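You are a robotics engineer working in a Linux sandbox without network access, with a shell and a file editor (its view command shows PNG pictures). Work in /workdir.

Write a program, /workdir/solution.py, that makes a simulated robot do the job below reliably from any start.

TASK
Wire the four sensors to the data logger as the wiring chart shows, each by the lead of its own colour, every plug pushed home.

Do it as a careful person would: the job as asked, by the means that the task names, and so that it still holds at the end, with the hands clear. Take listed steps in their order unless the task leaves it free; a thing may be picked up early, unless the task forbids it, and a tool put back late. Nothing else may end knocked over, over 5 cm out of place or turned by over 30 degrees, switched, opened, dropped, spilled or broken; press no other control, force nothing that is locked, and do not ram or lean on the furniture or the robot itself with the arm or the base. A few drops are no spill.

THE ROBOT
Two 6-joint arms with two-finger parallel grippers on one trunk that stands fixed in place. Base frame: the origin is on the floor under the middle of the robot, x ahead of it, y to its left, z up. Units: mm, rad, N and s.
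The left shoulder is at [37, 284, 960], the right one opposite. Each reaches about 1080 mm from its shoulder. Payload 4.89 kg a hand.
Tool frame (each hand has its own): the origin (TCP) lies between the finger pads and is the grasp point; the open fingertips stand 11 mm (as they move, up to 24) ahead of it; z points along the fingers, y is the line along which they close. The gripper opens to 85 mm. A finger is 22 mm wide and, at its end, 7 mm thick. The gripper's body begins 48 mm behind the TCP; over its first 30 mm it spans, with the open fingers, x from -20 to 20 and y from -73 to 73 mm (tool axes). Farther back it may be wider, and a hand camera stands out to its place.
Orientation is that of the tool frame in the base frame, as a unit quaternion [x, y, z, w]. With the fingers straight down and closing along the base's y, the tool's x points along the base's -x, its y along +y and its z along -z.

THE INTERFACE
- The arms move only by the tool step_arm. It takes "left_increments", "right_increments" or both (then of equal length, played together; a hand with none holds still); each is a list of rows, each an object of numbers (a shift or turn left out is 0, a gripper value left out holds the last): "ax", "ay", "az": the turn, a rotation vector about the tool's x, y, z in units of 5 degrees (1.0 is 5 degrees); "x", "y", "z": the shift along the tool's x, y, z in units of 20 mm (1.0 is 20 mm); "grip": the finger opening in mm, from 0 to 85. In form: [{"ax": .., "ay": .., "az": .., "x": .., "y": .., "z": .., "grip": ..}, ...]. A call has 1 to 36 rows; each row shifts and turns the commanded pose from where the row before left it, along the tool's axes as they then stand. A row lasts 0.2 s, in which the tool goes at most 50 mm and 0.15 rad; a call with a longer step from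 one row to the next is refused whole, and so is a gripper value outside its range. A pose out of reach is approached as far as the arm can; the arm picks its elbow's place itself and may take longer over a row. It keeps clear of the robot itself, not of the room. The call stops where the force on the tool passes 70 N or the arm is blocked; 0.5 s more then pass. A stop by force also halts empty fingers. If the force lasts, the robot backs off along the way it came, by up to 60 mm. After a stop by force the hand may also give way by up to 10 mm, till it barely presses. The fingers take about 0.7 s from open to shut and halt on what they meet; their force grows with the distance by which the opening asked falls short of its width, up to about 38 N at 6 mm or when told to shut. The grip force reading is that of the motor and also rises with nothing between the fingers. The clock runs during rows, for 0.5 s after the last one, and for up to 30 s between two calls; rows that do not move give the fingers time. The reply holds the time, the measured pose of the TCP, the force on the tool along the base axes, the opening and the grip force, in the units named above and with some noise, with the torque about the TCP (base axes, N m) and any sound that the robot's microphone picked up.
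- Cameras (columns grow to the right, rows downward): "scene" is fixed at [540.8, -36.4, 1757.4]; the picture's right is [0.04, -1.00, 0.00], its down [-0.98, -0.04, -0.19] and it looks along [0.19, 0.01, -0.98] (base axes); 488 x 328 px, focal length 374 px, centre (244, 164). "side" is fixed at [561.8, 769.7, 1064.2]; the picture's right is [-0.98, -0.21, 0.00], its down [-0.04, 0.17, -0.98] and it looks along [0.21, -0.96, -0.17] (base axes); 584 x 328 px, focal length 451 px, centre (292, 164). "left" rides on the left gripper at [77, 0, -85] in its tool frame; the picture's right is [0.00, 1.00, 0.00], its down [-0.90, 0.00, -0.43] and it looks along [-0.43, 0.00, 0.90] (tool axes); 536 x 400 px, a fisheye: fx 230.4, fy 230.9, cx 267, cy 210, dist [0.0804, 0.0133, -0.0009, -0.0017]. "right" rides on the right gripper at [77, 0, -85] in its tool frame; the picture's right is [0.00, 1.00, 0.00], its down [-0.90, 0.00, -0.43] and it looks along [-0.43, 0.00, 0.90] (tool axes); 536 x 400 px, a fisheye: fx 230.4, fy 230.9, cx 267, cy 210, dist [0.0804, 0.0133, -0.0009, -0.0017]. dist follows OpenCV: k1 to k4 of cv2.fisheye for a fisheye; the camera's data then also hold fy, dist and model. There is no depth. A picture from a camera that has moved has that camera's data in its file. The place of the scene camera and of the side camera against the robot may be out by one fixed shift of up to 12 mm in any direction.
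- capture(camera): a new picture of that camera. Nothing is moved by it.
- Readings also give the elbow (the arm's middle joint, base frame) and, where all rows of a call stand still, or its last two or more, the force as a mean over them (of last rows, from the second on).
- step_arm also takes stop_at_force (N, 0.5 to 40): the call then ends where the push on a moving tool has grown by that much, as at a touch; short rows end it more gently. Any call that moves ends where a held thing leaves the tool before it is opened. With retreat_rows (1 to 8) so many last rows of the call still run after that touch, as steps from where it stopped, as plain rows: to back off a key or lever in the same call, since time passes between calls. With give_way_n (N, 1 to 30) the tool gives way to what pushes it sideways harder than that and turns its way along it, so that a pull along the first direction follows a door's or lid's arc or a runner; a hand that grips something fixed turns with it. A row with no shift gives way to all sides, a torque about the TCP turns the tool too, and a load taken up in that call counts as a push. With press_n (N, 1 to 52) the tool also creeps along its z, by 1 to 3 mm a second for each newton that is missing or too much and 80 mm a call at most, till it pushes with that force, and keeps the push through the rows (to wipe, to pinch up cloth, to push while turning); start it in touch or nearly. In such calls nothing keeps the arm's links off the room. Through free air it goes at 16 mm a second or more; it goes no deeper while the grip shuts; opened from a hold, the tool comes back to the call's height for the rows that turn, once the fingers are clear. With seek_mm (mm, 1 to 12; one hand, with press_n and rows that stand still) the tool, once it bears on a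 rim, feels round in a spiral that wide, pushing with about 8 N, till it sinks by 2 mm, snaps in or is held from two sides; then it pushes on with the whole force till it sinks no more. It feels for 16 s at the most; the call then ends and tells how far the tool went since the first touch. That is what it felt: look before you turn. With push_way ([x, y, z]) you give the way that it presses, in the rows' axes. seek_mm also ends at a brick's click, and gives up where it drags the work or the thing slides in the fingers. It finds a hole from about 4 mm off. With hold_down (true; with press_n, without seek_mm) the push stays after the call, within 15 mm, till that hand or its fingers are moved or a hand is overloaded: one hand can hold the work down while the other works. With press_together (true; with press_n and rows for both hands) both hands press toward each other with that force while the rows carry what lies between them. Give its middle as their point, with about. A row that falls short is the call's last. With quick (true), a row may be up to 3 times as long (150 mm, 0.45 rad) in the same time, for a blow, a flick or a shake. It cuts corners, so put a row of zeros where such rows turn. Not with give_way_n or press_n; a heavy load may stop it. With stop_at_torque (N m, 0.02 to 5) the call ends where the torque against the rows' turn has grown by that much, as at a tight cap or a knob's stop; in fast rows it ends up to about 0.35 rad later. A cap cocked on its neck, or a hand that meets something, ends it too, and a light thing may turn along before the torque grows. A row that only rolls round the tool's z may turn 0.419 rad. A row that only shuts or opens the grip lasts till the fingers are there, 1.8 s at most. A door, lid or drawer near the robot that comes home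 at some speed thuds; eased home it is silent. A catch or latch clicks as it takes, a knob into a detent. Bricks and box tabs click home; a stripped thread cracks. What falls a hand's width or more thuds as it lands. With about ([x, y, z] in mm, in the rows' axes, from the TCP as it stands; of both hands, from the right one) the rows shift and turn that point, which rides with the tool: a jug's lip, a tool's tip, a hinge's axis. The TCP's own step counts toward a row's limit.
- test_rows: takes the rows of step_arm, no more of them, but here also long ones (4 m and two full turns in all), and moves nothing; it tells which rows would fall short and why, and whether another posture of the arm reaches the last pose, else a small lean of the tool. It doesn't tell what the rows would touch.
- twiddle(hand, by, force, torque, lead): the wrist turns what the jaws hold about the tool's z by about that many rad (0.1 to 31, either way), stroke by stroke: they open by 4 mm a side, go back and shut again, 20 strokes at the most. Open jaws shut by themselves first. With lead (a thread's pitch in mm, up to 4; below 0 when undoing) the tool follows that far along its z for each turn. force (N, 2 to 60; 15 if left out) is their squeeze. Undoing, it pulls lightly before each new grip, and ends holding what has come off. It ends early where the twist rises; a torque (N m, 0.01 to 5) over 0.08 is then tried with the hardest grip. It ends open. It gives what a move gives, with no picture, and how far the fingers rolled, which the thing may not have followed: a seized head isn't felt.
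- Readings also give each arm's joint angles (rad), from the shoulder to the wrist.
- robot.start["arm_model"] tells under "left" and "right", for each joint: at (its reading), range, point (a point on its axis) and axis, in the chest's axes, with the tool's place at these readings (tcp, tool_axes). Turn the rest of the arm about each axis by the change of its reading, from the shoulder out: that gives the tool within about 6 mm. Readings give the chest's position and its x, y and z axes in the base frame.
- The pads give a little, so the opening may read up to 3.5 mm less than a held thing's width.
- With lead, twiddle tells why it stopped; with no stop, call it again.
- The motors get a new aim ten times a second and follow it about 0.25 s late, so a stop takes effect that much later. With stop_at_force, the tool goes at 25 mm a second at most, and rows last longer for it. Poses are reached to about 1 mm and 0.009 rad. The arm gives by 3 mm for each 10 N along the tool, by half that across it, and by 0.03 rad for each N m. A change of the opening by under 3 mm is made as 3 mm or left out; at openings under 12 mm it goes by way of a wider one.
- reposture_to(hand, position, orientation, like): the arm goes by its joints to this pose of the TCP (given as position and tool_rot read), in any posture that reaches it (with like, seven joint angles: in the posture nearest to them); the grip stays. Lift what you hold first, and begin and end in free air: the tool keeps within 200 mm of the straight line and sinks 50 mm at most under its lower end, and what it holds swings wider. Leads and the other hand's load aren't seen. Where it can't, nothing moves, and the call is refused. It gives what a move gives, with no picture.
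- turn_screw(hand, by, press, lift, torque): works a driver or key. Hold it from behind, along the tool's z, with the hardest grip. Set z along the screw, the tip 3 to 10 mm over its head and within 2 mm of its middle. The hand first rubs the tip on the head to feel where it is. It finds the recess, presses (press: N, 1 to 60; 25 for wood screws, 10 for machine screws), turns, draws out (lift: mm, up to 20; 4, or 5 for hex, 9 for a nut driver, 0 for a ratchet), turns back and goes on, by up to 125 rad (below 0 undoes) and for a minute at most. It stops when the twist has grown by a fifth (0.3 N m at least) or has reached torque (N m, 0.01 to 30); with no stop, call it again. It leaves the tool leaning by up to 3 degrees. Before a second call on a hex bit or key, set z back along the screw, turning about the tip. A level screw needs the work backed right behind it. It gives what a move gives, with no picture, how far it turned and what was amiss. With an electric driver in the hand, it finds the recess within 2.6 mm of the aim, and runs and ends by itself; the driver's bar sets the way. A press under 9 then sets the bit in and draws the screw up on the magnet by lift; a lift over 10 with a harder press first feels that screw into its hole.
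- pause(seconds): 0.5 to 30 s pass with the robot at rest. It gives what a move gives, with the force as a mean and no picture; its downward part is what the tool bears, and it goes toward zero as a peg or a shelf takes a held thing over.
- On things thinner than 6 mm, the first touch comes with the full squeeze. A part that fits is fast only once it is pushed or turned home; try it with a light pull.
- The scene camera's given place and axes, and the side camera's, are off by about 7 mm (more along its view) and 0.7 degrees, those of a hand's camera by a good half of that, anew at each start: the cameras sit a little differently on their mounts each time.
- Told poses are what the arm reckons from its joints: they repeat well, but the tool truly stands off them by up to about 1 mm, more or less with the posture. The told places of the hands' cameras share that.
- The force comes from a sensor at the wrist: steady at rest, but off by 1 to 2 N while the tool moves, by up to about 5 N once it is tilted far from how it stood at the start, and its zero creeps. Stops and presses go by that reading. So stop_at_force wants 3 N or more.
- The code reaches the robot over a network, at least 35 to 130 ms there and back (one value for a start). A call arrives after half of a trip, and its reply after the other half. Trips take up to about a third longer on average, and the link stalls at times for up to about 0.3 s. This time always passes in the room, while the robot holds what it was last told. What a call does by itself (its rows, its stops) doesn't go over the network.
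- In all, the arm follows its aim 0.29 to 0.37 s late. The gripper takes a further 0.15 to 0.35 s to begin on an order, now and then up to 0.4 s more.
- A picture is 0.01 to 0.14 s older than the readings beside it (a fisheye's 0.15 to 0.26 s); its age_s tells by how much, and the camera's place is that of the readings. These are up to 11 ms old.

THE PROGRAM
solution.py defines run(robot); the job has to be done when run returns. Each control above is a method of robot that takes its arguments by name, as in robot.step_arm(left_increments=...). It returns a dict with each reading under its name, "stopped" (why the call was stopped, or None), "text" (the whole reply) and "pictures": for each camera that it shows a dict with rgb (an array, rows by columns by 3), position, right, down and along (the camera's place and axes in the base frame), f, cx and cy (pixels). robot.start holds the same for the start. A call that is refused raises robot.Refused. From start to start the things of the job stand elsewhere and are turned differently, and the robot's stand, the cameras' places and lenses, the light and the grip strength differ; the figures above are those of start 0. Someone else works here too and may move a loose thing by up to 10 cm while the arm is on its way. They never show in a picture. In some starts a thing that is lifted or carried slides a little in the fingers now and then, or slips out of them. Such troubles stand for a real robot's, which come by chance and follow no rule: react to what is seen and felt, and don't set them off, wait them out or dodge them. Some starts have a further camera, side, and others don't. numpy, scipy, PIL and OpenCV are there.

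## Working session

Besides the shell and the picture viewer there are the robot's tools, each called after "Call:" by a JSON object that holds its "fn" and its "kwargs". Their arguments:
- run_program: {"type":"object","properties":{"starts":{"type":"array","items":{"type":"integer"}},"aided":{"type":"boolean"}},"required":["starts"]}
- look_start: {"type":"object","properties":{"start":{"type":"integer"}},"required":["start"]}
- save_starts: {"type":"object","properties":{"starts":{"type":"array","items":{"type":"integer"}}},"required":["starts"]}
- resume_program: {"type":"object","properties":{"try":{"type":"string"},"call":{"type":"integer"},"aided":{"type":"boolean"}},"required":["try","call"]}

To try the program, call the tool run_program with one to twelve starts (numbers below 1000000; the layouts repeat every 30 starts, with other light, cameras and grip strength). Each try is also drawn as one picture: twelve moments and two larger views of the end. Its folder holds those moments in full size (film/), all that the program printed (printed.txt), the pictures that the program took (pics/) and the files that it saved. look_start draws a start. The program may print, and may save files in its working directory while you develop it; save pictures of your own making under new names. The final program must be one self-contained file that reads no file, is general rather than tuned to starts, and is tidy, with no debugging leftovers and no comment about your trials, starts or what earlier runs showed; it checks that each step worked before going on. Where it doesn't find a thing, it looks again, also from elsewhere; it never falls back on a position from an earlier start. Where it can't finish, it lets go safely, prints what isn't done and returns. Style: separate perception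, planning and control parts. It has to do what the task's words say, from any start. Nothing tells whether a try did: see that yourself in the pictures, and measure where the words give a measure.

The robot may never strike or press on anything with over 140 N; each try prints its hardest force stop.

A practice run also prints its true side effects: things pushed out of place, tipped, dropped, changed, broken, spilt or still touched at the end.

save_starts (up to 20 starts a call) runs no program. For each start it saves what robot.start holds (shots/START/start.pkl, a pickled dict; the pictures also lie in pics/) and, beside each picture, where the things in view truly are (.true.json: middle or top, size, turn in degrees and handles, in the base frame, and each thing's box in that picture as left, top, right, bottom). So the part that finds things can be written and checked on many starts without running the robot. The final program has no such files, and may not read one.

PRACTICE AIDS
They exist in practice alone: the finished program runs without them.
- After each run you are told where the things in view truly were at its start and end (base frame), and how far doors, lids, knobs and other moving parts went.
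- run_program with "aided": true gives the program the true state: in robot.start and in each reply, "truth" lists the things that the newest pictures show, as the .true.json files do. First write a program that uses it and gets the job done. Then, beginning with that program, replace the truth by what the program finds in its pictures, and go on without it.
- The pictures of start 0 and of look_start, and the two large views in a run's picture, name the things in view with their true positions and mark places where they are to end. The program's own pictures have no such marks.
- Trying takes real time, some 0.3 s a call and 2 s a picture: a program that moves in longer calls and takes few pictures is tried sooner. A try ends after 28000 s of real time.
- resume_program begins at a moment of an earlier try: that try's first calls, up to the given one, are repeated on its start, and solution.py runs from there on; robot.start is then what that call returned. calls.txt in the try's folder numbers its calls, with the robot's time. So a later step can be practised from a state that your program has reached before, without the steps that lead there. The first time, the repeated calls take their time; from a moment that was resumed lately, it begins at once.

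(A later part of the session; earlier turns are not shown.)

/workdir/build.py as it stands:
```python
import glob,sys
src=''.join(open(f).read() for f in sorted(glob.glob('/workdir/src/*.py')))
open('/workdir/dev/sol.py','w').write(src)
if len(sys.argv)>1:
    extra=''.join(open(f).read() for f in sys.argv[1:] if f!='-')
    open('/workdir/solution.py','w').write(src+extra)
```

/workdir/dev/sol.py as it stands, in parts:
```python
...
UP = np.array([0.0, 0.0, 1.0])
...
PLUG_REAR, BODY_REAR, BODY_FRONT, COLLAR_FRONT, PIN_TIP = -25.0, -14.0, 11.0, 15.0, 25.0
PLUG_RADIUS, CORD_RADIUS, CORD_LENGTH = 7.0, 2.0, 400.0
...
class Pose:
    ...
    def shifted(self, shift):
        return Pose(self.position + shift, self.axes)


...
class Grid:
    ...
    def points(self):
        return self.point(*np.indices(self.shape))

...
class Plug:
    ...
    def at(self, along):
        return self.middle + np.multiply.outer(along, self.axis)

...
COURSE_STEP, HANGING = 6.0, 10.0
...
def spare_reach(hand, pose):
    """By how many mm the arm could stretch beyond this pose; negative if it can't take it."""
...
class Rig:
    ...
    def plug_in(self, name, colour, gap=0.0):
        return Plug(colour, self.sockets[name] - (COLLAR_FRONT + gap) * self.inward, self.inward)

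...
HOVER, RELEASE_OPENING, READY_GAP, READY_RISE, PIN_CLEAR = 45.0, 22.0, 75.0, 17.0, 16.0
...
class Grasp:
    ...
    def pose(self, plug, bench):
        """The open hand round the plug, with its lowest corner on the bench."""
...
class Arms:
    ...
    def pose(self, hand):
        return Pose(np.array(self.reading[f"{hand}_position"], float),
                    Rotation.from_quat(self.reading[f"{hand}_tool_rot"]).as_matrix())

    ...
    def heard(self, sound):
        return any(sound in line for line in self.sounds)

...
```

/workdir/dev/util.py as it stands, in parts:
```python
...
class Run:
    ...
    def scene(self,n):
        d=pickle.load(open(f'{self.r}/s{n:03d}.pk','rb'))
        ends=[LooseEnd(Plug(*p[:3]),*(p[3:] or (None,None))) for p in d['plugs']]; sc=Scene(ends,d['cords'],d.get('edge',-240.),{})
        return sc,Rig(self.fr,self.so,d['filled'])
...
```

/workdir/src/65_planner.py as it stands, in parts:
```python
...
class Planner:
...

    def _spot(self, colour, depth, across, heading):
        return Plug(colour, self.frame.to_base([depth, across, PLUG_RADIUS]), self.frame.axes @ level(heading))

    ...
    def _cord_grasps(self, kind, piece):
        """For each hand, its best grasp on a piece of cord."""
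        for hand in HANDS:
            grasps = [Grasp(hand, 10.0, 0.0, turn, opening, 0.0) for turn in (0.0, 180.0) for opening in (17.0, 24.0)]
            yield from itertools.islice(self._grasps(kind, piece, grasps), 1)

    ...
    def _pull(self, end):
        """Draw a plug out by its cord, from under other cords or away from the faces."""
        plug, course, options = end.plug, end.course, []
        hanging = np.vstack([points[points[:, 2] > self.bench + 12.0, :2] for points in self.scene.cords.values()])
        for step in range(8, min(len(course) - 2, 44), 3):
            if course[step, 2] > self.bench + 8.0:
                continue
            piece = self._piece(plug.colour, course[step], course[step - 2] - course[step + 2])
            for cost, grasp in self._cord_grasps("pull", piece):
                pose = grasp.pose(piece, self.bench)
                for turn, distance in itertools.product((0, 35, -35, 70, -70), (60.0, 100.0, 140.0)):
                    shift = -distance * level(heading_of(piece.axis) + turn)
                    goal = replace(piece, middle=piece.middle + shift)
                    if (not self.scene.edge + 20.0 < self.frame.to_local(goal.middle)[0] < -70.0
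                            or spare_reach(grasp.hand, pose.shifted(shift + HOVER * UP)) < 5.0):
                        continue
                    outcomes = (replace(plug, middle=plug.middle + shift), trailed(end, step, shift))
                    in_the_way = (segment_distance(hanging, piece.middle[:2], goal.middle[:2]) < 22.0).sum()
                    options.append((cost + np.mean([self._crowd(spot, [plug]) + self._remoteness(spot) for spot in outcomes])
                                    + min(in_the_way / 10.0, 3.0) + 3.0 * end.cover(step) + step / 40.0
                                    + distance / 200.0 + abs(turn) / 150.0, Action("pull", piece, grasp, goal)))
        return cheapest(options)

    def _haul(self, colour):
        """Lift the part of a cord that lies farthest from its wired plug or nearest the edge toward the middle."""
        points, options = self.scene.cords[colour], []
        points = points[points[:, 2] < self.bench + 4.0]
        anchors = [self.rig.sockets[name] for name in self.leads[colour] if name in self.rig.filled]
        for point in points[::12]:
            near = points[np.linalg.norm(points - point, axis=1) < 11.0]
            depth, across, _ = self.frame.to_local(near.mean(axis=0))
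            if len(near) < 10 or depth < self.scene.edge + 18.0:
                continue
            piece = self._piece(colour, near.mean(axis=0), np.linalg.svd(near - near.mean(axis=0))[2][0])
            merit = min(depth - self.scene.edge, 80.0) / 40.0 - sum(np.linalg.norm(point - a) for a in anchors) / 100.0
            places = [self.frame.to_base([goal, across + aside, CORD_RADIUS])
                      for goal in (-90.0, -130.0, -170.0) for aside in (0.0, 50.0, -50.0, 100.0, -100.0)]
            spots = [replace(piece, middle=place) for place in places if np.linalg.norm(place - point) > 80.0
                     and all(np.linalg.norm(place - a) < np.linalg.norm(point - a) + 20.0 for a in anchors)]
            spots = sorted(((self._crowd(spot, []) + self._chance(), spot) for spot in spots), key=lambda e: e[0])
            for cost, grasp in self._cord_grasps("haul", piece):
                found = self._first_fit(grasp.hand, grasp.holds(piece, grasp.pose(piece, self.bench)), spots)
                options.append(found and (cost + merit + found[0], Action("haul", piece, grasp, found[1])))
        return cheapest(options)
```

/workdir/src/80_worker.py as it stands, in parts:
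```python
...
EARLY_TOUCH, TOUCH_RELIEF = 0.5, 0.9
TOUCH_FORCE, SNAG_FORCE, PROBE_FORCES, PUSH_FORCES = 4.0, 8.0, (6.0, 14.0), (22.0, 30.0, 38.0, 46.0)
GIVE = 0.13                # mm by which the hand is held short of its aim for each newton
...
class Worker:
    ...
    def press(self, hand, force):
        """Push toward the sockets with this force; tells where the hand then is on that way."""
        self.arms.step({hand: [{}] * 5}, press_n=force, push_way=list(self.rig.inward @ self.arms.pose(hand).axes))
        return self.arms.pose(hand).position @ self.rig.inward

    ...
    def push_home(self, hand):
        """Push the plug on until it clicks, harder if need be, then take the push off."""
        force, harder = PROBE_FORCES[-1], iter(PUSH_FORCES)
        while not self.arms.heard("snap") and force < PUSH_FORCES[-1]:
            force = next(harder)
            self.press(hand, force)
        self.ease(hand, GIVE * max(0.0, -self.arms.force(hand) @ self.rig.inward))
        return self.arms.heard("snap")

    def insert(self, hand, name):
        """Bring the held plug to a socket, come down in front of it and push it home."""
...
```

```bash
cd /workdir; cat > dev/ed.py <<'E'
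def sub(f,a,b):
    f='/workdir/src/'+f; s=open(f).read(); assert s.count(a)==1,(f,a,s.count(a)); open(f,'w').write(s.replace(a,b))
E
python3 - <<'E'
import sys; sys.path.insert(0,'dev')
from ed import sub
sub('80_worker.py','''        """Push the plug on until it clicks, harder if need be, then take the push off."""
        force, harder = PROBE_FORCES[-1], iter(PUSH_FORCES)
        while not self.arms.heard("snap") and force < PUSH_FORCES[-1]:
            force = next(harder)
            self.press(hand, force)
''','''        """Push the plug until it clicks, harder if need be, and on to its stop; then take the push off."""
        for force in PUSH_FORCES:
            self.press(hand, force)
            if self.arms.heard("snap"):
                self.press(hand, force)
                break
''')
sub('80_worker.py','(22.0, 30.0, 38.0, 46.0)','(22.0, 30.0, 38.0, 45.0, 52.0)')
sub('65_planner.py','''    def _spot(self, colour,''','''    def _tautness(self, colour, point):
        """How much cord it takes to reach a point from the plug of this lead that is wired; 0 if none is."""
        return max((np.linalg.norm(point - self.rig.plug_in(name, colour).at(PLUG_REAR))
                    for name in self.leads[colour] if name in self.rig.filled), default=0.0)

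    def _spot(self, colour,''')
sub('65_planner.py','''            for cost, grasp in self._cord_grasps("pull", piece):
''','''            slack = max(0.8 * (CORD_LENGTH - step * COURSE_STEP), self._tautness(plug.colour, piece.middle))
            for cost, grasp in self._cord_grasps("pull", piece):
''')
sub('65_planner.py','''                            or spare_reach(grasp.hand, pose.shifted(shift + HOVER * UP)) < 5.0):''','''                            or self._tautness(plug.colour, goal.middle) > slack
                            or spare_reach(grasp.hand, pose.shifted(shift + HOVER * UP)) < 5.0):''')
sub('65_planner.py','''        anchors = [self.rig.sockets[name] for name in self.leads[colour] if name in self.rig.filled]
        for point in points[::12]:''','''        for point in points[::12]:''')
sub('65_planner.py','''            merit = min(depth - self.scene.edge, 80.0) / 40.0 - sum(np.linalg.norm(point - a) for a in anchors) / 100.0
''','''            merit = min(depth - self.scene.edge, 80.0) / 40.0 - self._tautness(colour, point) / 100.0
''')
sub('65_planner.py','''                     and all(np.linalg.norm(place - a) < np.linalg.norm(point - a) + 20.0 for a in anchors)]''','''                     and self._tautness(colour, place) < self._tautness(colour, point) + 20.0]''')
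E
python3 build.py dev/log.py; cat dev/pl.py; python3 dev/pl.py 012_start153:71
```

```text
import sys; sys.path.insert(0,'/workdir/dev')
from util import *
np.set_printoptions(precision=0)
ims=[]
for a in sys.argv[1:]:
    r,n=a.split(':'); n=int(n); R=Run(r); sc,rig=R.rescene(n); t=time.time()
    P=Planner(rig,sc,WIRING,[],np.random.default_rng(0)); ac=P.next_action(); L=rig.frame.to_local
    f=lambda p: f'{p.colour[0]}{L(p.middle)} h{heading_of(p.axis):.0f}' if isinstance(p,Plug) else p
    print(a,'%.1fs'%(time.time()-t),{c[0]:round(P._delay(c),1) for c in COLOURS if P.open[c]},ac and (ac.kind,f(ac.plug),tuple(vars(ac.grasp).values()),f(ac.target),f(ac.aloft)))
    im,_=R.traces(n,sc); g=Grid.around(R.fr.to_base([-120,0,4]),-R.fr.axes[:,0],-R.fr.axes[:,1],300,660,1/0.8); px=lambda p:tuple(np.int32(g.index(p)[::-1]))
    if ac:
        cv2.circle(im,px(ac.plug.middle),12,(0,0,0),1)
        cv2.line(im,px(ac.plug.middle),px(ac.target.middle if isinstance(ac.target,Plug) else rig.sockets[ac.target]),(0,0,0),1)
        if isinstance(ac.target,Plug): cv2.arrowedLine(im,px(ac.target.at(-25)),px(ac.target.at(25)),(0,0,0),2)
        if ac.aloft: cv2.drawMarker(im,px(ac.aloft.at(-TRAIL)),(0,0,0),0,16,2)
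        cv2.putText(im,ac.kind,(90,12),0,0.45,(255,255,255),1)
    ims.append(im)
while len(ims)%3: ims.append(ims[0]*0)
cv2.imwrite('/workdir/v/a.png',np.vstack([np.hstack(ims[i:i+3]) for i in range(0,len(ims),3)]))
012_start153:71 0.5s {'g': 0.0} ('move', 'g[-165. -183.    7.] h-40', ('right', 20.0, -9.0, 156.0, 31.0, -3.0), 'g[-150. -240.    7.] h-90', None)
```

Call:
{"fn": "run_program", "kwargs": {"starts": [163,164,165,167,168,169,170,171], "aided": true}}

```text
start 163: the program ran to its end; ended at 1316 s after 502 calls; force stops 0; side effects: none; picture: runs/013_start163/film.png
truly, at the start (base frame, mm): red lead middle [693.0, -158.0, 743.0]; red plug middle [643.0, -52.0, 747.0], turned 21.0 degrees; red plug middle [683.0, -41.0, 747.0], turned -165.0 degrees; yellow lead middle [749.0, 230.0, 743.0]; yellow plug middle [732.0, 119.0, 747.0], turned -173.0 degrees; yellow plug middle [789.0, 112.0, 747.0], turned -172.0 degrees; blue lead middle [712.0, 174.0, 744.0]; blue plug middle [675.0, 62.0, 747.0], turned -9.0 degrees; blue plug middle [705.0, 59.0, 747.0], turned -12.0 degrees; green lead middle [814.0, -229.0, 743.0]; green plug middle [761.0, -130.0, 747.0], turned -153.0 degrees; green plug middle [798.0, -110.0, 747.0], turned -151.0 degrees
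truly, at the end (base frame, mm): red lead middle [755.0, 100.0, 761.0]; red plug middle [835.0, 242.0, 785.0], turned -86.0 degrees; red plug middle [834.0, -42.0, 785.0], turned 84.0 degrees; yellow lead middle [731.0, 96.0, 766.0]; yellow plug middle [834.0, 60.0, 784.0], turned 85.0 degrees; yellow plug middle [835.0, 149.0, 785.0], turned 89.0 degrees; blue lead middle [723.0, -154.0, 762.0]; blue plug middle [835.0, -199.0, 785.0], turned -93.0 degrees; blue plug middle [835.0, -110.0, 785.0], turned 91.0 degrees; green lead middle [754.0, -150.0, 762.0]; green plug middle [835.0, -9.0, 785.0], turned 65.0 degrees; green plug middle [835.0, -293.0, 785.0], turned -90.0 degrees; sieve lid middle [710.0, 445.0, 754.0], turned -90.0 degrees; teal sieve middle [705.0, 560.0, 756.0], turned -98.0 degrees; bleed cap middle [690.0, -585.0, 752.0], turned -90.0 degrees; cell head middle [800.0, -500.0, 765.0], turned -90.0 degrees
All four sensors are wired.

start 164: the program ran to its end; ended at 792 s after 298 calls; force stops 0; side effects: none; picture: runs/013_start164/film.png
truly, at the start (base frame, mm): red lead middle [678.0, -50.0, 741.0]; red plug middle [712.0, 63.0, 746.0], turned -28.0 degrees; red plug middle [749.0, 43.0, 746.0], turned -28.0 degrees; yellow lead middle [814.0, 263.0, 743.0]; yellow plug middle [821.0, 145.0, 747.0], turned 14.0 degrees; yellow plug middle [862.0, 155.0, 747.0], turned -175.0 degrees; blue lead middle [669.0, 294.0, 740.0]; blue plug middle [694.0, 178.0, 746.0], turned -156.0 degrees; blue plug middle [733.0, 195.0, 746.0], turned -156.0 degrees; green lead middle [764.0, -129.0, 743.0]; green plug middle [816.0, -24.0, 747.0], turned -22.0 degrees; green plug middle [850.0, -49.0, 747.0], turned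 142.0 degrees; sieve lid middle [760.0, 545.0, 754.0], turned -90.0 degrees; bleed cap middle [740.0, -485.0, 752.0], turned -90.0 degrees; cell head middle [850.0, -400.0, 765.0], turned -90.0 degrees
truly, at the end (base frame, mm): red lead middle [801.0, 198.0, 768.0]; red plug middle [885.0, 343.0, 785.0], turned -90.0 degrees; red plug middle [885.0, 58.0, 785.0], turned -90.0 degrees; yellow lead middle [774.0, 200.0, 759.0]; yellow plug middle [884.0, 160.0, 784.0], turned 95.0 degrees; yellow plug middle [885.0, 249.0, 785.0], turned 91.0 degrees; blue lead middle [785.0, -65.0, 760.0]; blue plug middle [885.0, -11.0, 785.0], turned -91.0 degrees; blue plug middle [884.0, -99.0, 784.0], turned 94.0 degrees; green lead middle [804.0, -49.0, 762.0]; green plug middle [885.0, 92.0, 785.0], turned -88.0 degrees; green plug middle [885.0, -193.0, 785.0], turned 89.0 degrees; bleed cap middle [740.0, -485.0, 752.0], turned -90.0 degrees; sheathed clay specimen middle [760.0, -555.0, 778.0], turned -90.0 degrees; sieve lid middle [760.0, 545.0, 754.0], turned -90.0 degrees; cell head middle [850.0, -400.0, 765.0], turned -90.0 degrees
All four sensors are wired.

start 165: the program ran to its end; ended at 773 s after 294 calls; force stops 0; side effects: none; picture: runs/013_start165/film.png
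truly, at the start (base frame, mm): red lead middle [705.0, -163.0, 743.0]; red plug middle [658.0, -55.0, 747.0], turned 19.0 degrees; red plug middle [699.0, -45.0, 747.0], turned -167.0 degrees; yellow lead middle [790.0, 242.0, 743.0]; yellow plug middle [762.0, 127.0, 747.0], turned -3.0 degrees; yellow plug middle [804.0, 125.0, 747.0], turned 168.0 degrees; blue lead middle [688.0, 224.0, 743.0]; blue plug middle [657.0, 110.0, 747.0], turned -4.0 degrees; blue plug middle [698.0, 107.0, 747.0], turned 174.0 degrees; green lead middle [794.0, -250.0, 743.0]; green plug middle [774.0, -134.0, 747.0], turned 14.0 degrees; green plug middle [817.0, -134.0, 747.0], turned 179.0 degrees; sieve lid middle [710.0, 445.0, 754.0], turned -90.0 degrees; black sieve middle [825.0, 445.0, 756.0], turned -110.0 degrees; cell head middle [800.0, -500.0, 765.0], turned -90.0 degrees; teal sieve middle [705.0, 560.0, 756.0], turned -98.0 degrees
truly, at the end (base frame, mm): red lead middle [750.0, 100.0, 768.0]; red plug middle [835.0, 243.0, 785.0], turned -87.0 degrees; red plug middle [835.0, -42.0, 785.0], turned 87.0 degrees; yellow lead middle [724.0, 103.0, 758.0]; yellow plug middle [835.0, 60.0, 785.0], turned 98.0 degrees; yellow plug middle [834.0, 148.0, 784.0], turned 99.0 degrees; blue lead middle [723.0, -153.0, 762.0]; blue plug middle [835.0, -199.0, 785.0], turned -90.0 degrees; blue plug middle [835.0, -110.0, 785.0], turned -90.0 degrees; green lead middle [753.0, -151.0, 762.0]; green plug middle [835.0, -9.0, 785.0], turned -87.0 degrees; green plug middle [834.0, -293.0, 785.0], turned 87.0 degrees; sieve lid middle [710.0, 445.0, 754.0], turned -90.0 degrees; teal sieve middle [705.0, 560.0, 756.0], turned -98.0 degrees; bleed cap middle [690.0, -585.0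, 752.0], turned -90.0 degrees; cell head middle [800.0, -500.0, 765.0], turned -90.0 degrees
All four sensors are wired.

start 167: the program ran to its end; ended at 981 s after 353 calls; force stops 0; side effects: none; picture: runs/013_start167/film.png
truly, at the start (base frame, mm): red lead middle [704.0, -169.0, 743.0]; red plug middle [714.0, -52.0, 747.0], turned -9.0 degrees; red plug middle [755.0, -63.0, 747.0], turned 164.0 degrees; yellow lead middle [866.0, 300.0, 743.0]; yellow plug middle [807.0, 205.0, 747.0], turned -34.0 degrees; yellow plug middle [842.0, 182.0, 747.0], turned -34.0 degrees; blue lead middle [761.0, 280.0, 743.0]; blue plug middle [708.0, 175.0, 747.0], turned -15.0 degrees; blue plug middle [748.0, 163.0, 747.0], turned 162.0 degrees; green lead middle [855.0, -45.0, 743.0]; green plug middle [831.0, 70.0, 747.0], turned 16.0 degrees; green plug middle [873.0, 71.0, 747.0], turned -180.0 degrees; sieve lid middle [760.0, 545.0, 754.0], turned -90.0 degrees; bleed cap middle [740.0, -485.0, 752.0], turned -90.0 degrees
truly, at the end (base frame, mm): red lead middle [838.0, 197.0, 782.0]; red plug middle [885.0, 58.0, 785.0], turned -91.0 degrees; red plug middle [885.0, 343.0, 785.0], turned -89.0 degrees; yellow lead middle [776.0, 187.0, 761.0]; yellow plug middle [885.0, 160.0, 785.0], turned 92.0 degrees; yellow plug middle [885.0, 249.0, 785.0], turned 91.0 degrees; blue lead middle [773.0, -53.0, 761.0]; blue plug middle [885.0, -99.0, 785.0], turned 93.0 degrees; blue plug middle [885.0, -11.0, 785.0], turned 92.0 degrees; green lead middle [803.0, -50.0, 762.0]; green plug middle [885.0, 91.0, 785.0], turned 32.0 degrees; green plug middle [885.0, -193.0, 785.0], turned 89.0 degrees; bleed cap middle [740.0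, -485.0, 752.0], turned -90.0 degrees; sheathed clay specimen middle [760.0, -555.0, 778.0], turned -90.0 degrees; sieve lid middle [760.0, 545.0, 754.0], turned -90.0 degrees; cell head middle [850.0, -400.0, 765.0], turned -90.0 degrees
All four sensors are wired.

start 168: the program ran to its end; ended at 996 s after 362 calls; force stops 0; side effects: none; picture: runs/013_start168/film.png
truly, at the start (base frame, mm): red lead middle [787.0, -337.0, 743.0]; red plug middle [765.0, -219.0, 747.0], turned 4.0 degrees; red plug middle [810.0, -224.0, 747.0], turned 179.0 degrees; yellow lead middle [772.0, 86.0, 743.0]; yellow plug middle [774.0, -32.0, 747.0], turned 13.0 degrees; yellow plug middle [815.0, -23.0, 747.0], turned 20.0 degrees; blue lead middle [752.0, 149.0, 744.0]; blue plug middle [677.0, 66.0, 747.0], turned 151.0 degrees; blue plug middle [697.0, 41.0, 747.0], turned 151.0 degrees; green lead middle [740.0, -165.0, 743.0]; green plug middle [691.0, -58.0, 747.0], turned 18.0 degrees; green plug middle [732.0, -49.0, 747.0], turned -166.0 degrees
truly, at the end (base frame, mm): red lead middle [760.0, 51.0, 774.0]; red plug middle [835.0, -92.0, 785.0], turned -49.0 degrees; red plug middle [835.0, 193.0, 785.0], turned 89.0 degrees; yellow lead middle [724.0, 57.0, 759.0]; yellow plug middle [835.0, 10.0, 785.0], turned 165.0 degrees; yellow plug middle [835.0, 99.0, 785.0], turned 92.0 degrees; blue lead middle [723.0, -208.0, 761.0]; blue plug middle [835.0, -249.0, 785.0], turned 92.0 degrees; blue plug middle [835.0, -160.0, 785.0], turned 91.0 degrees; green lead middle [754.0, -202.0, 762.0]; green plug middle [835.0, -58.0, 785.0], turned -89.0 degrees; green plug middle [835.0, -343.0, 785.0], turned 87.0 degrees;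 sieve lid middle [710.0, 395.0, 754.0], turned -90.0 degrees; teal sieve middle [705.0, 510.0, 756.0], turned -98.0 degrees; black sieve middle [825.0, 395.0, 756.0], turned -110.0 degrees; bleed cap middle [690.0, -635.0, 752.0], turned -90.0 degrees
All four sensors are wired.

start 169: the program ran to its end; ended at 902 s after 335 calls; force stops 0; side effects: none; picture: runs/013_start169/film.png
truly, at the start (base frame, mm): red lead middle [662.0, -192.0, 743.0]; red plug middle [666.0, -74.0, 747.0], turned -6.0 degrees; red plug middle [707.0, -83.0, 747.0], turned 167.0 degrees; yellow lead middle [757.0, 146.0, 743.0]; yellow plug middle [772.0, 29.0, 747.0], turned 18.0 degrees; yellow plug middle [812.0, 41.0, 747.0], turned -171.0 degrees; blue lead middle [645.0, 187.0, 743.0]; blue plug middle [654.0, 69.0, 747.0], turned 16.0 degrees; blue plug middle [694.0, 80.0, 747.0], turned -167.0 degrees; green lead middle [794.0, -161.0, 743.0]; green plug middle [753.0, -50.0, 747.0], turned 25.0 degrees; green plug middle [794.0, -43.0, 747.0], turned -171.0 degrees
truly, at the end (base frame, mm): red lead middle [754.0, 97.0, 772.0]; red plug middle [835.0, -42.0, 785.0], turned -88.0 degrees; red plug middle [835.0, 243.0, 785.0], turned -91.0 degrees; yellow lead middle [723.0, 102.0, 761.0]; yellow plug middle [835.0, 60.0, 785.0], turned 109.0 degrees; yellow plug middle [835.0, 149.0, 785.0], turned 92.0 degrees; blue lead middle [727.0, -143.0, 774.0]; blue plug middle [835.0, -110.0, 785.0], turned 89.0 degrees; blue plug middle [835.0, -199.0, 785.0], turned 90.0 degrees; green lead middle [755.0, -148.0, 761.0]; green plug middle [835.0, -8.0, 785.0], turned -76.0 degrees; green plug middle [835.0, -292.0, 785.0], turned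 90.0 degrees; sieve lid middle [710.0, 445.0, 754.0], turned -90.0 degrees; teal sieve middle [705.0, 560.0, 756.0], turned -98.0 degrees; bleed cap middle [690.0, -585.0, 752.0], turned -90.0 degrees; cell head middle [800.0, -500.0, 765.0], turned -90.0 degrees
All four sensors are wired.

start 170: the program ran to its end; ended at 915 s after 339 calls; force stops 0; side effects: none; picture: runs/013_start170/film.png
truly, at the start (base frame, mm): red lead middle [645.0, -318.0, 743.0]; red plug middle [671.0, -204.0, 747.0], turned -22.0 degrees; red plug middle [710.0, -220.0, 747.0], turned 156.0 degrees; yellow lead middle [812.0, 74.0, 743.0]; yellow plug middle [752.0, -21.0, 747.0], turned -33.0 degrees; yellow plug middle [787.0, -44.0, 747.0], turned 145.0 degrees; blue lead middle [701.0, 128.0, 743.0]; blue plug middle [657.0, 18.0, 747.0], turned -10.0 degrees; blue plug middle [698.0, 10.0, 747.0], turned 167.0 degrees; green lead middle [746.0, -247.0, 743.0]; green plug middle [776.0, -133.0, 747.0], turned -11.0 degrees; green plug middle [814.0, -151.0, 747.0], turned 154.0 degrees; cell head middle [800.0, -550.0, 765.0], turned -90.0 degrees; bleed cap middle [690.0, -635.0, 752.0], turned -90.0 degrees; sieve lid middle [710.0, 395.0, 754.0], turned -90.0 degrees; sheathed clay specimen middle [710.0, -705.0, 778.0], turned -90.0 degrees
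truly, at the end (base frame, mm): red lead middle [751.0, 46.0, 771.0]; red plug middle [835.0, 193.0, 785.0], turned 89.0 degrees; red plug middle [834.0, -92.0, 785.0], turned -86.0 degrees; yellow lead middle [725.0, 36.0, 760.0]; yellow plug middle [834.0, 10.0, 784.0], turned 97.0 degrees; yellow plug middle [834.0, 99.0, 784.0], turned 100.0 degrees; blue lead middle [723.0, -204.0, 761.0]; blue plug middle [835.0, -249.0, 785.0], turned -90.0 degrees; blue plug middle [834.0, -160.0, 784.0], turned 94.0 degrees; green lead middle [754.0, -198.0, 762.0]; green plug middle [835.0, -58.0, 785.0], turned 78.0 degrees; green plug middle [834.0, -343.0, 786.0], turned 93.0 degrees; sieve lid middle [710.0, 395.0, 754.0], turned -90.0 degrees; teal sieve middle [705.0, 510.0, 756.0], turned -98.0 degrees; black sieve middle [825.0, 395.0, 756.0], turned -110.0 degrees; bleed cap middle [690.0, -635.0, 752.0], turned -90.0 degrees
All four sensors are wired.

start 171: the program ran to its end; ended at 785 s after 289 calls; force stops 0; side effects: none; picture: runs/013_start171/film.png
truly, at the start (base frame, mm): red lead middle [717.0, -121.0, 743.0]; red plug middle [716.0, -3.0, 747.0], turned -4.0 degrees; red plug middle [758.0, -10.0, 747.0], turned 170.0 degrees; yellow lead middle [871.0, 330.0, 743.0]; yellow plug middle [825.0, 226.0, 747.0], turned -22.0 degrees; yellow plug middle [863.0, 210.0, 747.0], turned 156.0 degrees; blue lead middle [686.0, 196.0, 742.0]; blue plug middle [718.0, 82.0, 746.0], turned -153.0 degrees; blue plug middle [755.0, 101.0, 746.0], turned -153.0 degrees; green lead middle [807.0, -62.0, 743.0]; green plug middle [818.0, 55.0, 747.0], turned -1.0 degrees; green plug middle [859.0, 43.0, 747.0], turned 164.0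 degrees; bleed cap middle [740.0, -485.0, 752.0], turned -90.0 degrees; cell head middle [850.0, -400.0, 765.0], turned -90.0 degrees
truly, at the end (base frame, mm): red lead middle [809.0, 202.0, 773.0]; red plug middle [885.0, 58.0, 785.0], turned -80.0 degrees; red plug middle [885.0, 343.0, 785.0], turned 91.0 degrees; yellow lead middle [775.0, 192.0, 760.0]; yellow plug middle [885.0, 160.0, 785.0], turned 91.0 degrees; yellow plug middle [885.0, 249.0, 785.0], turned 91.0 degrees; blue lead middle [773.0, -57.0, 762.0]; blue plug middle [885.0, -99.0, 785.0], turned -91.0 degrees; blue plug middle [885.0, -10.0, 785.0], turned 89.0 degrees; green lead middle [804.0, -49.0, 762.0]; green plug middle [885.0, 91.0, 785.0], turned 90.0 degrees; green plug middle [885.0, -193.0, 785.0], turned 89.0 degrees; bleed cap middle [740.0, -485.0, 752.0], turned -90.0 degrees; sheathed clay specimen middle [760.0, -555.0, 778.0], turned -90.0 degrees; sieve lid middle [760.0, 545.0, 754.0], turned -90.0 degrees; cell head middle [850.0, -400.0, 765.0], turned -90.0 degrees
All four sensors are wired.
```

```bash
cd /workdir; python3 dev/brief.py '013_*'; python3 dev/pushes.py sum '013_*'
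```

```text
== 013_start163 17 actions 1302.2 s
  v48 clear y[-58 107] h8 (L,20,9,24,31) y[-100 240] h60  {stop carry_over the held thing left the tool; the comman} !! the lead slipped out
  v53 pull y[-93 97 2] h22 (R,10,0,0,24,0) y[-161 171 2] h22  closer
  v73 wire r[-147 91] h-40 (L,20,0,0,27) 4 closer
  v88 move y[-119 203] h42 (L,20,9,204,31) y[-150 240] h90  hover mis 0.43 !! the lead is not where it was closer
  v101 pull y[-162 170 2] h18 (R,10,0,0,24,0) y[-167 30 2] h18 
  v106 move y[-124 38] h10 (L,20,9,0,27) y[-175 120] h90  raised 6.3 !! the fingers came down on something
  v111 move y[-123 37] h8 (R,20,0,0,20) y[-175 120] h90  raised 9.2 !! the fingers came down on something
  v116 move y[-123 37] h8 (L,20,0,0,20) y[-175 90] h90  raised 11.0 !! the fingers came down on something
  v121 move y[-121 35] h6 (R,20,0,12,25) y[-175 150] h90  raised 8.1 !! the fingers came down on something
  v126 move y[-121 59] h41 (L,20,9,192,25) y[-175 90] h90  {stop carry_over} {stop carry_over} !! a move was stopped (stopped in row 6 (left hand): the force on
== 013_start164 8 actions 778.8 s
== 013_start165 8 actions 759.6 s
== 013_start167 10 actions 966.0 s
  v27 wire g[-110 -181 9] h-42 t-12 (R,20,0,0,27) green ring None
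  v34 clear r[-184 -126] h74 (L,20,0,0,27) r[-175 -60] h90 
  v67 wire r[-175 -63] h60 (L,20,0,0,27) 4 aloft r[-91 158] closer
  v82 move r[-168 214] h173 (L,20,0,180,27) r[-125 30] h60 
== 013_start168 12 actions 983.1 s
  closer
  v28 clear b[-173 140] h-119 (L,20,0,0,27) b[-175 210] h-90 
  v47 wire r[-84 -143] h90 (R,25,0,-12,25) 4 aloft r[-106 -152] raised 3.2 !! the fingers came down on something
  v52 clear r[-84 -143] h90 (R,20,-9,0,27) r[-125 -210] h90 
== 013_start169 10 actions 888.3 s
  v62 pull r[-165 -193 2] h84 (R,10,0,0,24,0) r[-180 -332 2] h84 
  v74 move r[-132 188] h39 (L,20,0,192,25) r[-125 240] h60 
== 013_start170 10 actions 900.9 s
  v34 clear r[-178 -128] h66 (L,20,0,180,27) r[-175 -60] h90 
  v67 pull r[-165 -176 2] h49 (R,10,0,0,24,0) r[-174 -276 2] h49 
== 013_start171 8 actions 772.0 s
  v62 wire b[-182 7] h-63 (L,25,0,0,27) blue aloft b[-106 -38] ring None
013_start163 raised -0.2 prior [-0.1 -0.7 -0.1] est [-0.5 -1.  -0.1] sd [0.9 0.4 1.5] ring [-0.3  0.1] first -7.5 adv 2.0(min 1.2) last 1.0 N max 30 Fyz [1.2 4.6] [2.8 2.1]
013_start164 raised -0.3 prior [ 0.  -0.2  0.6] est [0.1 0.4 0.6] sd [1.2 0.4 0.6] ring [-0.  0.] first -7.1 adv 1.9(min 0.8) last 1.1 N max 30 Fyz [1.4 4. ] [3.3 1.3]
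013_start165 raised 0.1 prior [-0.2  0.4  0.4] est [-1.2  1.1  0.4] sd [1.  0.5 0.7] ring [ 0.1 -0. ] first -6.8 adv 1.4(min 0.9) last -0.0 N max 30 Fyz [-1.  4.] [2.7 1.4]
013_start167 raised -0.4 prior [ 0.  -0.2  0.6] est [ 1.8 -0.7  0.6] sd [0.8 0.3 0.4] ring [-0.3 -0.3] first -6.5 adv 2.2(min 1.0) last 1.0 N max 30 Fyz [3.6 6.1] [4.6 1.6]
013_start168 raised -0.4 prior [-0.2 -0.1  0.2] est [ 1.4 -0.2  0.3] sd [0.5 0.7 0.4] ring [0.3 0.1] first -5.6 adv 1.8(min 0.8) last 2.9 N max 30 Fyz [0.1 4.3] [3.3 1.1]
013_start169 raised -0.2 prior [ 0.5 -0.5  0.4] est [ 0.8 -0.   0.4] sd [0.9 0.3 0.6] ring [ 0.  -0.1] first -6.5 adv 2.5(min 0.9) last 1.3 N max 30 Fyz [-0.6  4.2] [2.1 1.2]
013_start170 raised 0.1 prior [0.7 0.5 0.1] est [1.1 0.4 0.1] sd [1.7 0.7 0.9] ring [ 0.1 -0.1] first -7.1 adv 2.0(min 0.7) last 1.7 N max 38 Fyz [0.3 4.1] [3.3 1. ]
013_start171 raised -0.4 prior [1.  0.1 0.6] est [2.  0.7 0.6] sd [0.8 0.3 0.8] ring [-0.2  0.4] first -5.0 adv 2.2(min 0.9) last 1.2 N max 30 Fyz [0.7 4.2] [4.6 1.2]
```

```bash
cd /workdir; cat dev/tops.py; python3 dev/brief.py -a 013_start163; python3 dev/tops.py 013_start163 40 135
```

```text
import sys; sys.path.insert(0,'/workdir/dev')
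from util import *
R=Run(sys.argv[1]); sc=R.scenes(); a=int(sys.argv[2]) if len(sys.argv)>2 else 0; b=int(sys.argv[3]) if len(sys.argv)>3 else 12
ims=[R.top(n,0.8)[0] for n in sc[a:b]]
while len(ims)%3: ims.append(ims[0]*0)
cv2.imwrite('/workdir/v/a.png',np.vstack([np.hstack(ims[i:i+3]) for i in range(0,len(ims),3)]))
== 013_start163 17 actions 1302.2 s
  v20 wire g[-89 -105] h119 (R,20,0,0,27) 3 aloft g[-46 -218]
  v27 wire g[-109 -229] h-55 (R,20,0,0,27) green
  v34 wire b[-144 83] h-101 (R,20,0,0,27) 6 aloft b[-106 -220]
  v41 wire b[-166 -249] h-62 (R,20,0,0,27) blue
  v48 clear y[-58 107] h8 (L,20,9,24,31) y[-100 240] h60  {stop carry_over the held thing left the tool; the comman} !! the lead slipped out
  v53 pull y[-93 97 2] h22 (R,10,0,0,24,0) y[-161 171 2] h22  closer
  v66 wire r[-207 -27] h105 (L,20,0,0,27) red aloft r[-91 132]
  v73 wire r[-147 91] h-40 (L,20,0,0,27) 4 closer
  v88 move y[-119 203] h42 (L,20,9,204,31) y[-150 240] h90  hover mis 0.43 !! the lead is not where it was closer
  v101 pull y[-162 170 2] h18 (R,10,0,0,24,0) y[-167 30 2] h18 
  v106 move y[-124 38] h10 (L,20,9,0,27) y[-175 120] h90  raised 6.3 !! the fingers came down on something
  v111 move y[-123 37] h8 (R,20,0,0,20) y[-175 120] h90  raised 9.2 !! the fingers came down on something
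  v116 move y[-123 37] h8 (L,20,0,0,20) y[-175 90] h90  raised 11.0 !! the fingers came down on something
  v121 move y[-121 35] h6 (R,20,0,12,25) y[-175 150] h90  raised 8.1 !! the fingers came down on something
  v126 move y[-121 59] h41 (L,20,9,192,25) y[-175 90] h90  {stop carry_over} {stop carry_over} !! a move was stopped (stopped in row 6 (left hand): the force on
  v131 wire y[-109 21] h5 (L,20,0,0,27) 1 aloft y[-106 220]
  v138 wire y[-180 230] h107 (L,20,0,0,27) yellowTraceback (most recent call last):
  File "/workdir/dev/tops.py", line 6, in <module>
    cv2.imwrite('/workdir/v/a.png',np.vstack([np.hstack(ims[i:i+3]) for i in range(0,len(ims),3)]))
                                   ~~~~~~~~~^^^^^^^^^^^^^^^^^^^^^^^^^^^^^^^^^^^^^^^^^^^^^^^^^^^^^^
    return _nx.concatenate(arrs, 0, dtype=dtype, casting=casting)
           ~~~~~~~~~~~~~~~^^^^^^^^^^^^^^^^^^^^^^^^^^^^^^^^^^^^^^^
ValueError: need at least one array to concatenate
```

```bash
cd /workdir; python3 dev/tops.py 013_start163 4 16
```

```text
(no output)
```

View /workdir/v/a.png

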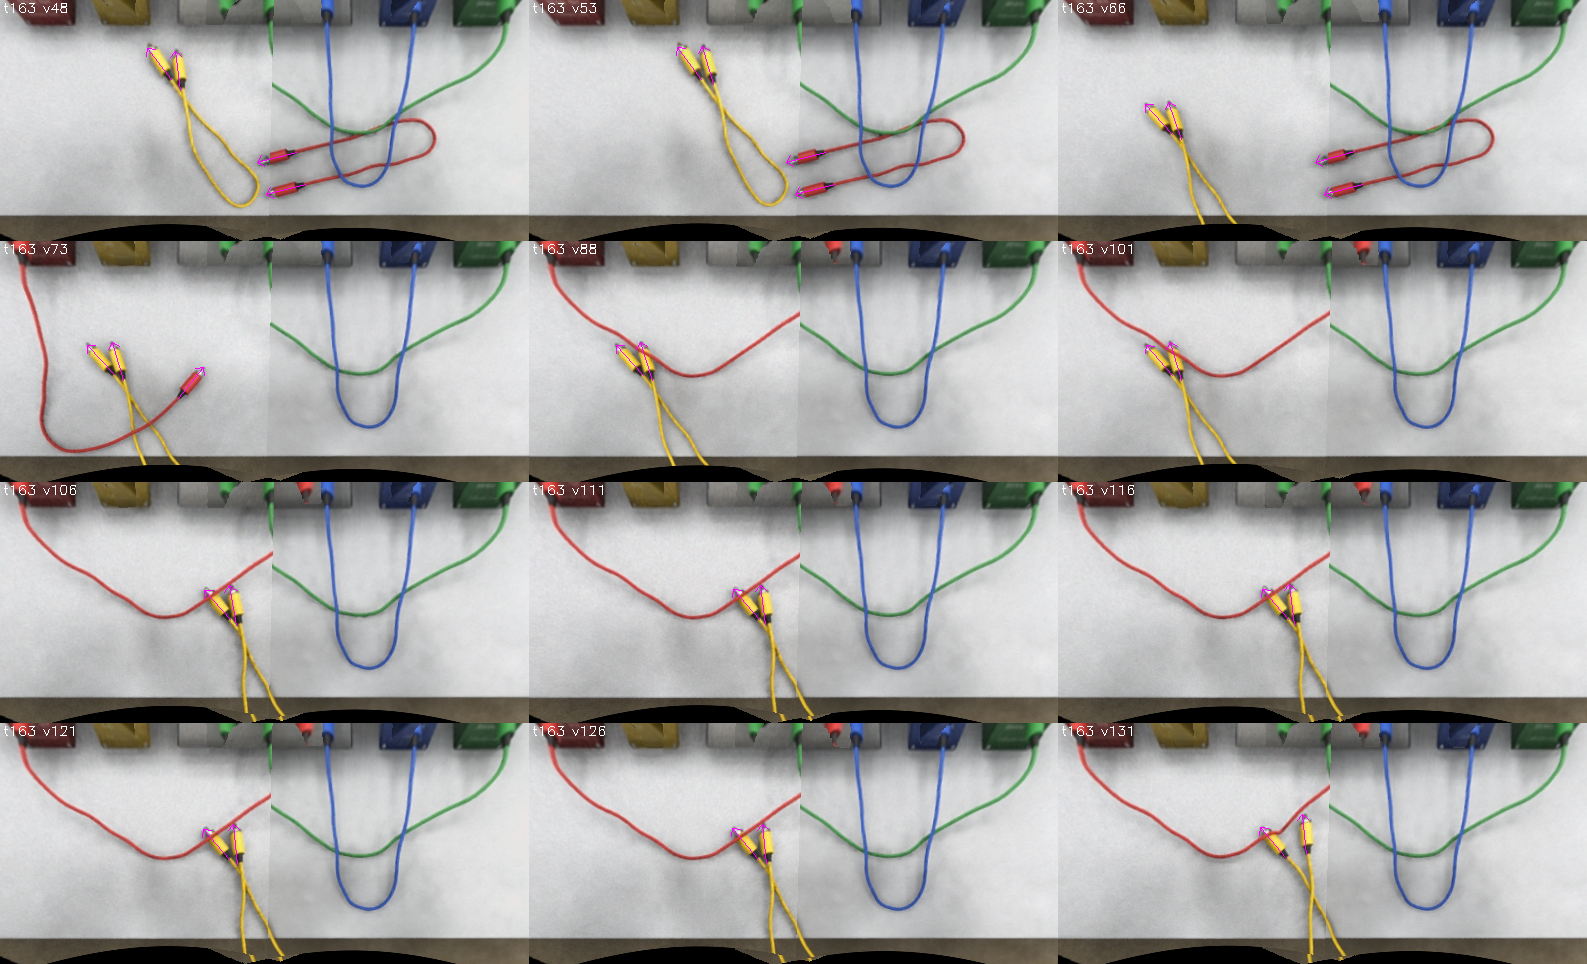

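```bash
cd /workdir; grep -A9 -E "v(48|53|126)\] ACTION" runs/013_start163/log.txt | cut -c1-250; grep -A8 -E "v47\] ACTION" runs/013_start168/log.txt | cut -c1-250
```

```text
[ 420.6 v48] ACTION clear y[-58.8 107.2   7. ] h8 ('left', 20.0, 9.0, 24.0, 31.0, -3.0) y[-100.  240.    7.] h60 
[ 436.9 v49]   hover mis 0.21
[ 443.8 v49]   close_in shift [1.  0.6 0. ] raised 0.8
[ 445.3 v49]   picked 12.0 [-1.7  0.  27.8] p16
[ 446.4 v49]     step ['carry_over', 'lay_down'] {'stop_at_force': 8.0} [783.8  73.2 784.5] [32.2 20.   8.9] F [1.1, -1.0, 0.6] o 0.0 stopped in row 1 (left hand): the held thing left the tool; the comman
[ 454.5 v49]   TROUBLE the lead slipped out
[ 463.9 v53] scene (6s) calls 188 r[-207.   -27.2    7. ] h105 X[12] r[-166.7  -16.3    7. ] h105 X[12] y[-49.5 129.1   7. ] h37 y[-52.  106.8   7. ] h16 filled [3, 'green', 6, 'blue'] 
[ 463.9 v53] ACTION pull y[-93.5  97.6   2. ] h22 ('right', 10.0, 0.0, 0.0, 24.0, 0.0) y[-161.2  171.1    2. ] h22 
[ 485.8 v54]   close_in shift [ 0.2 -0.5  0. ] raised -1.2
[ 487.4 v54]   picked 3.1 [ 0.2  0.  24.2] p10
[ 553.7 v66] scene (28s) calls 227 r[-207.  -27.    7.] h105 X[12] r[-166.4  -16.     7. ] h105 X[13] y[-119.2  203.6    7. ] h43 y[-121.2  183.8    9. ] h18 t-6 filled [3, 'green', 6, 'blue'] 
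[ 553.7 v66] ACTION wire r[-207.  -27.    7.] h105 ('left', 20.0, 0.0, 0.0, 27.0, -3.0) red aloft r[-91.1 132.9 467. ] h35
[ 590.4 v67]   close_in shift [-1.  -0.1  0. ] raised 0.9
[ 592.0 v67]   picked 13.5 [-3.5 -0.  23.2] p20
[ 633.3 v68]   in hand [-3.5  0.  23.2] -> [-2.5 -0.2 22.9] mis 0.04 truth [-3.4  1.2 24.5]
[ 636.5 v69]   ring [-0.  -0.4  1.3]
[ 640.5 v69]   push to [825.2 241.  806.1] [-0.2 19.9  0. ]
--
[1064.5 v126] ACTION move y[-121.2   59.6    7. ] h41 ('left', 20.0, 9.0, 192.0, 25.0, -3.0) y[-175.   90.    7.] h90 
[1078.7 v127]   hover mis 0.30
[1085.4 v127]   close_in shift [ 0.7 -0.2  0. ] raised 0.6
[1091.3 v127]   picked 13.3 [ 3.4  0.  23.6] p-162
[1095.6 v127]     step ['carry_over', 'lay_down'] {'stop_at_force': 8.0} [724.9  40.3 843.7] [-123.5   19.8    8.3] F [3.0, -4.0, -0.3] o 13.5 stopped in row 6 (left hand): the force on the tool changed by as much
[1097.1 v127]     step ['carry_over', 'lay_down'] {'stop_at_force': 8.0} [723.3  40.5 843.3] [-120.2   19.6    7.7] F [5.4, -6.0, -2.6] o 13.5 stopped in row 3 (left hand): the force on the tool changed by as much
[1115.4 v127]   TROUBLE a move was stopped (stopped in row 6 (left hand): the force on the tool changed by as much as was asked; the commanded pose now lies on the row's line, as far along as the tool got)
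[1127.7 v131] scene (5s) calls 438 y[-120.3   60.9    7. ] h40 X[0] y[-109.6   21.5    7. ] h5 filled [3, 'green', 6, 'blue', 'red', 4] 
[1127.7 v131] ACTION wire y[-109.6   21.5    7. ] h5 ('left', 20.0, 0.0, 0.0, 27.0, -3.0) 1 aloft y[-106.1  220.3  467. ] h-35
[1147.9 v132]   close_in shift [0.7 0.5 0. ] raised 0.9
[ 350.8 v47] ACTION wire r[ -84.1 -143.4    7. ] h90 ('right', 25.0, 0.0, -12.0, 25.0, -3.0) 4 aloft r[-106.1 -152.3  467. ] h35
[ 371.4 v48]   close_in shift [-0.   0.4  0. ] raised 3.2
[ 378.6 v48]   TROUBLE the fingers came down on something
[ 390.0 v52] scene (5s) calls 155 g[-159.6   17.4    7. ] h104 X[37] g[-118.9   26.6    7. ] h105 X[35] b[-193.8  194.4    7. ] h-130 b[-148.6  138.4    7. ] h-119 X[5] r[ -84.2 -143.4    7. ] h90 r[ -40.1 -147.7    7. ] h89 filled [1, 'yellow'] 
[ 390.0 v52] ACTION clear r[ -84.2 -143.4    7. ] h90 ('right', 20.0, -9.0, 0.0, 27.0, -3.0) r[-125. -210.    7.] h90 
[ 413.3 v53]   close_in shift [-0.3  0.5  0. ] raised -0.7
[ 414.9 v53]   picked 13.2 [-2.6  0.  26.1] p20
[ 449.8 v57] scene (4s) calls 176 g[-159.7   17.4    7. ] h105 r[-132.4 -202.     7. ] h111 g[-118.9   26.6    7. ] h104 b[-193.8  194.6    7. ] h-130 X[65] b[-148.7  138.5    7. ] h-119 X[5] r[ -39.8 -148.2    7. ] h87 filled [1, 'yellow'] 
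[ 449.8 v57] ACTION wire g[-118.9   26.6    7. ] h104 ('right', 20.0, 0.0, 0.0, 27.0, -3.0) green aloft g[-106.1 -132.6  467. ] h-35
```

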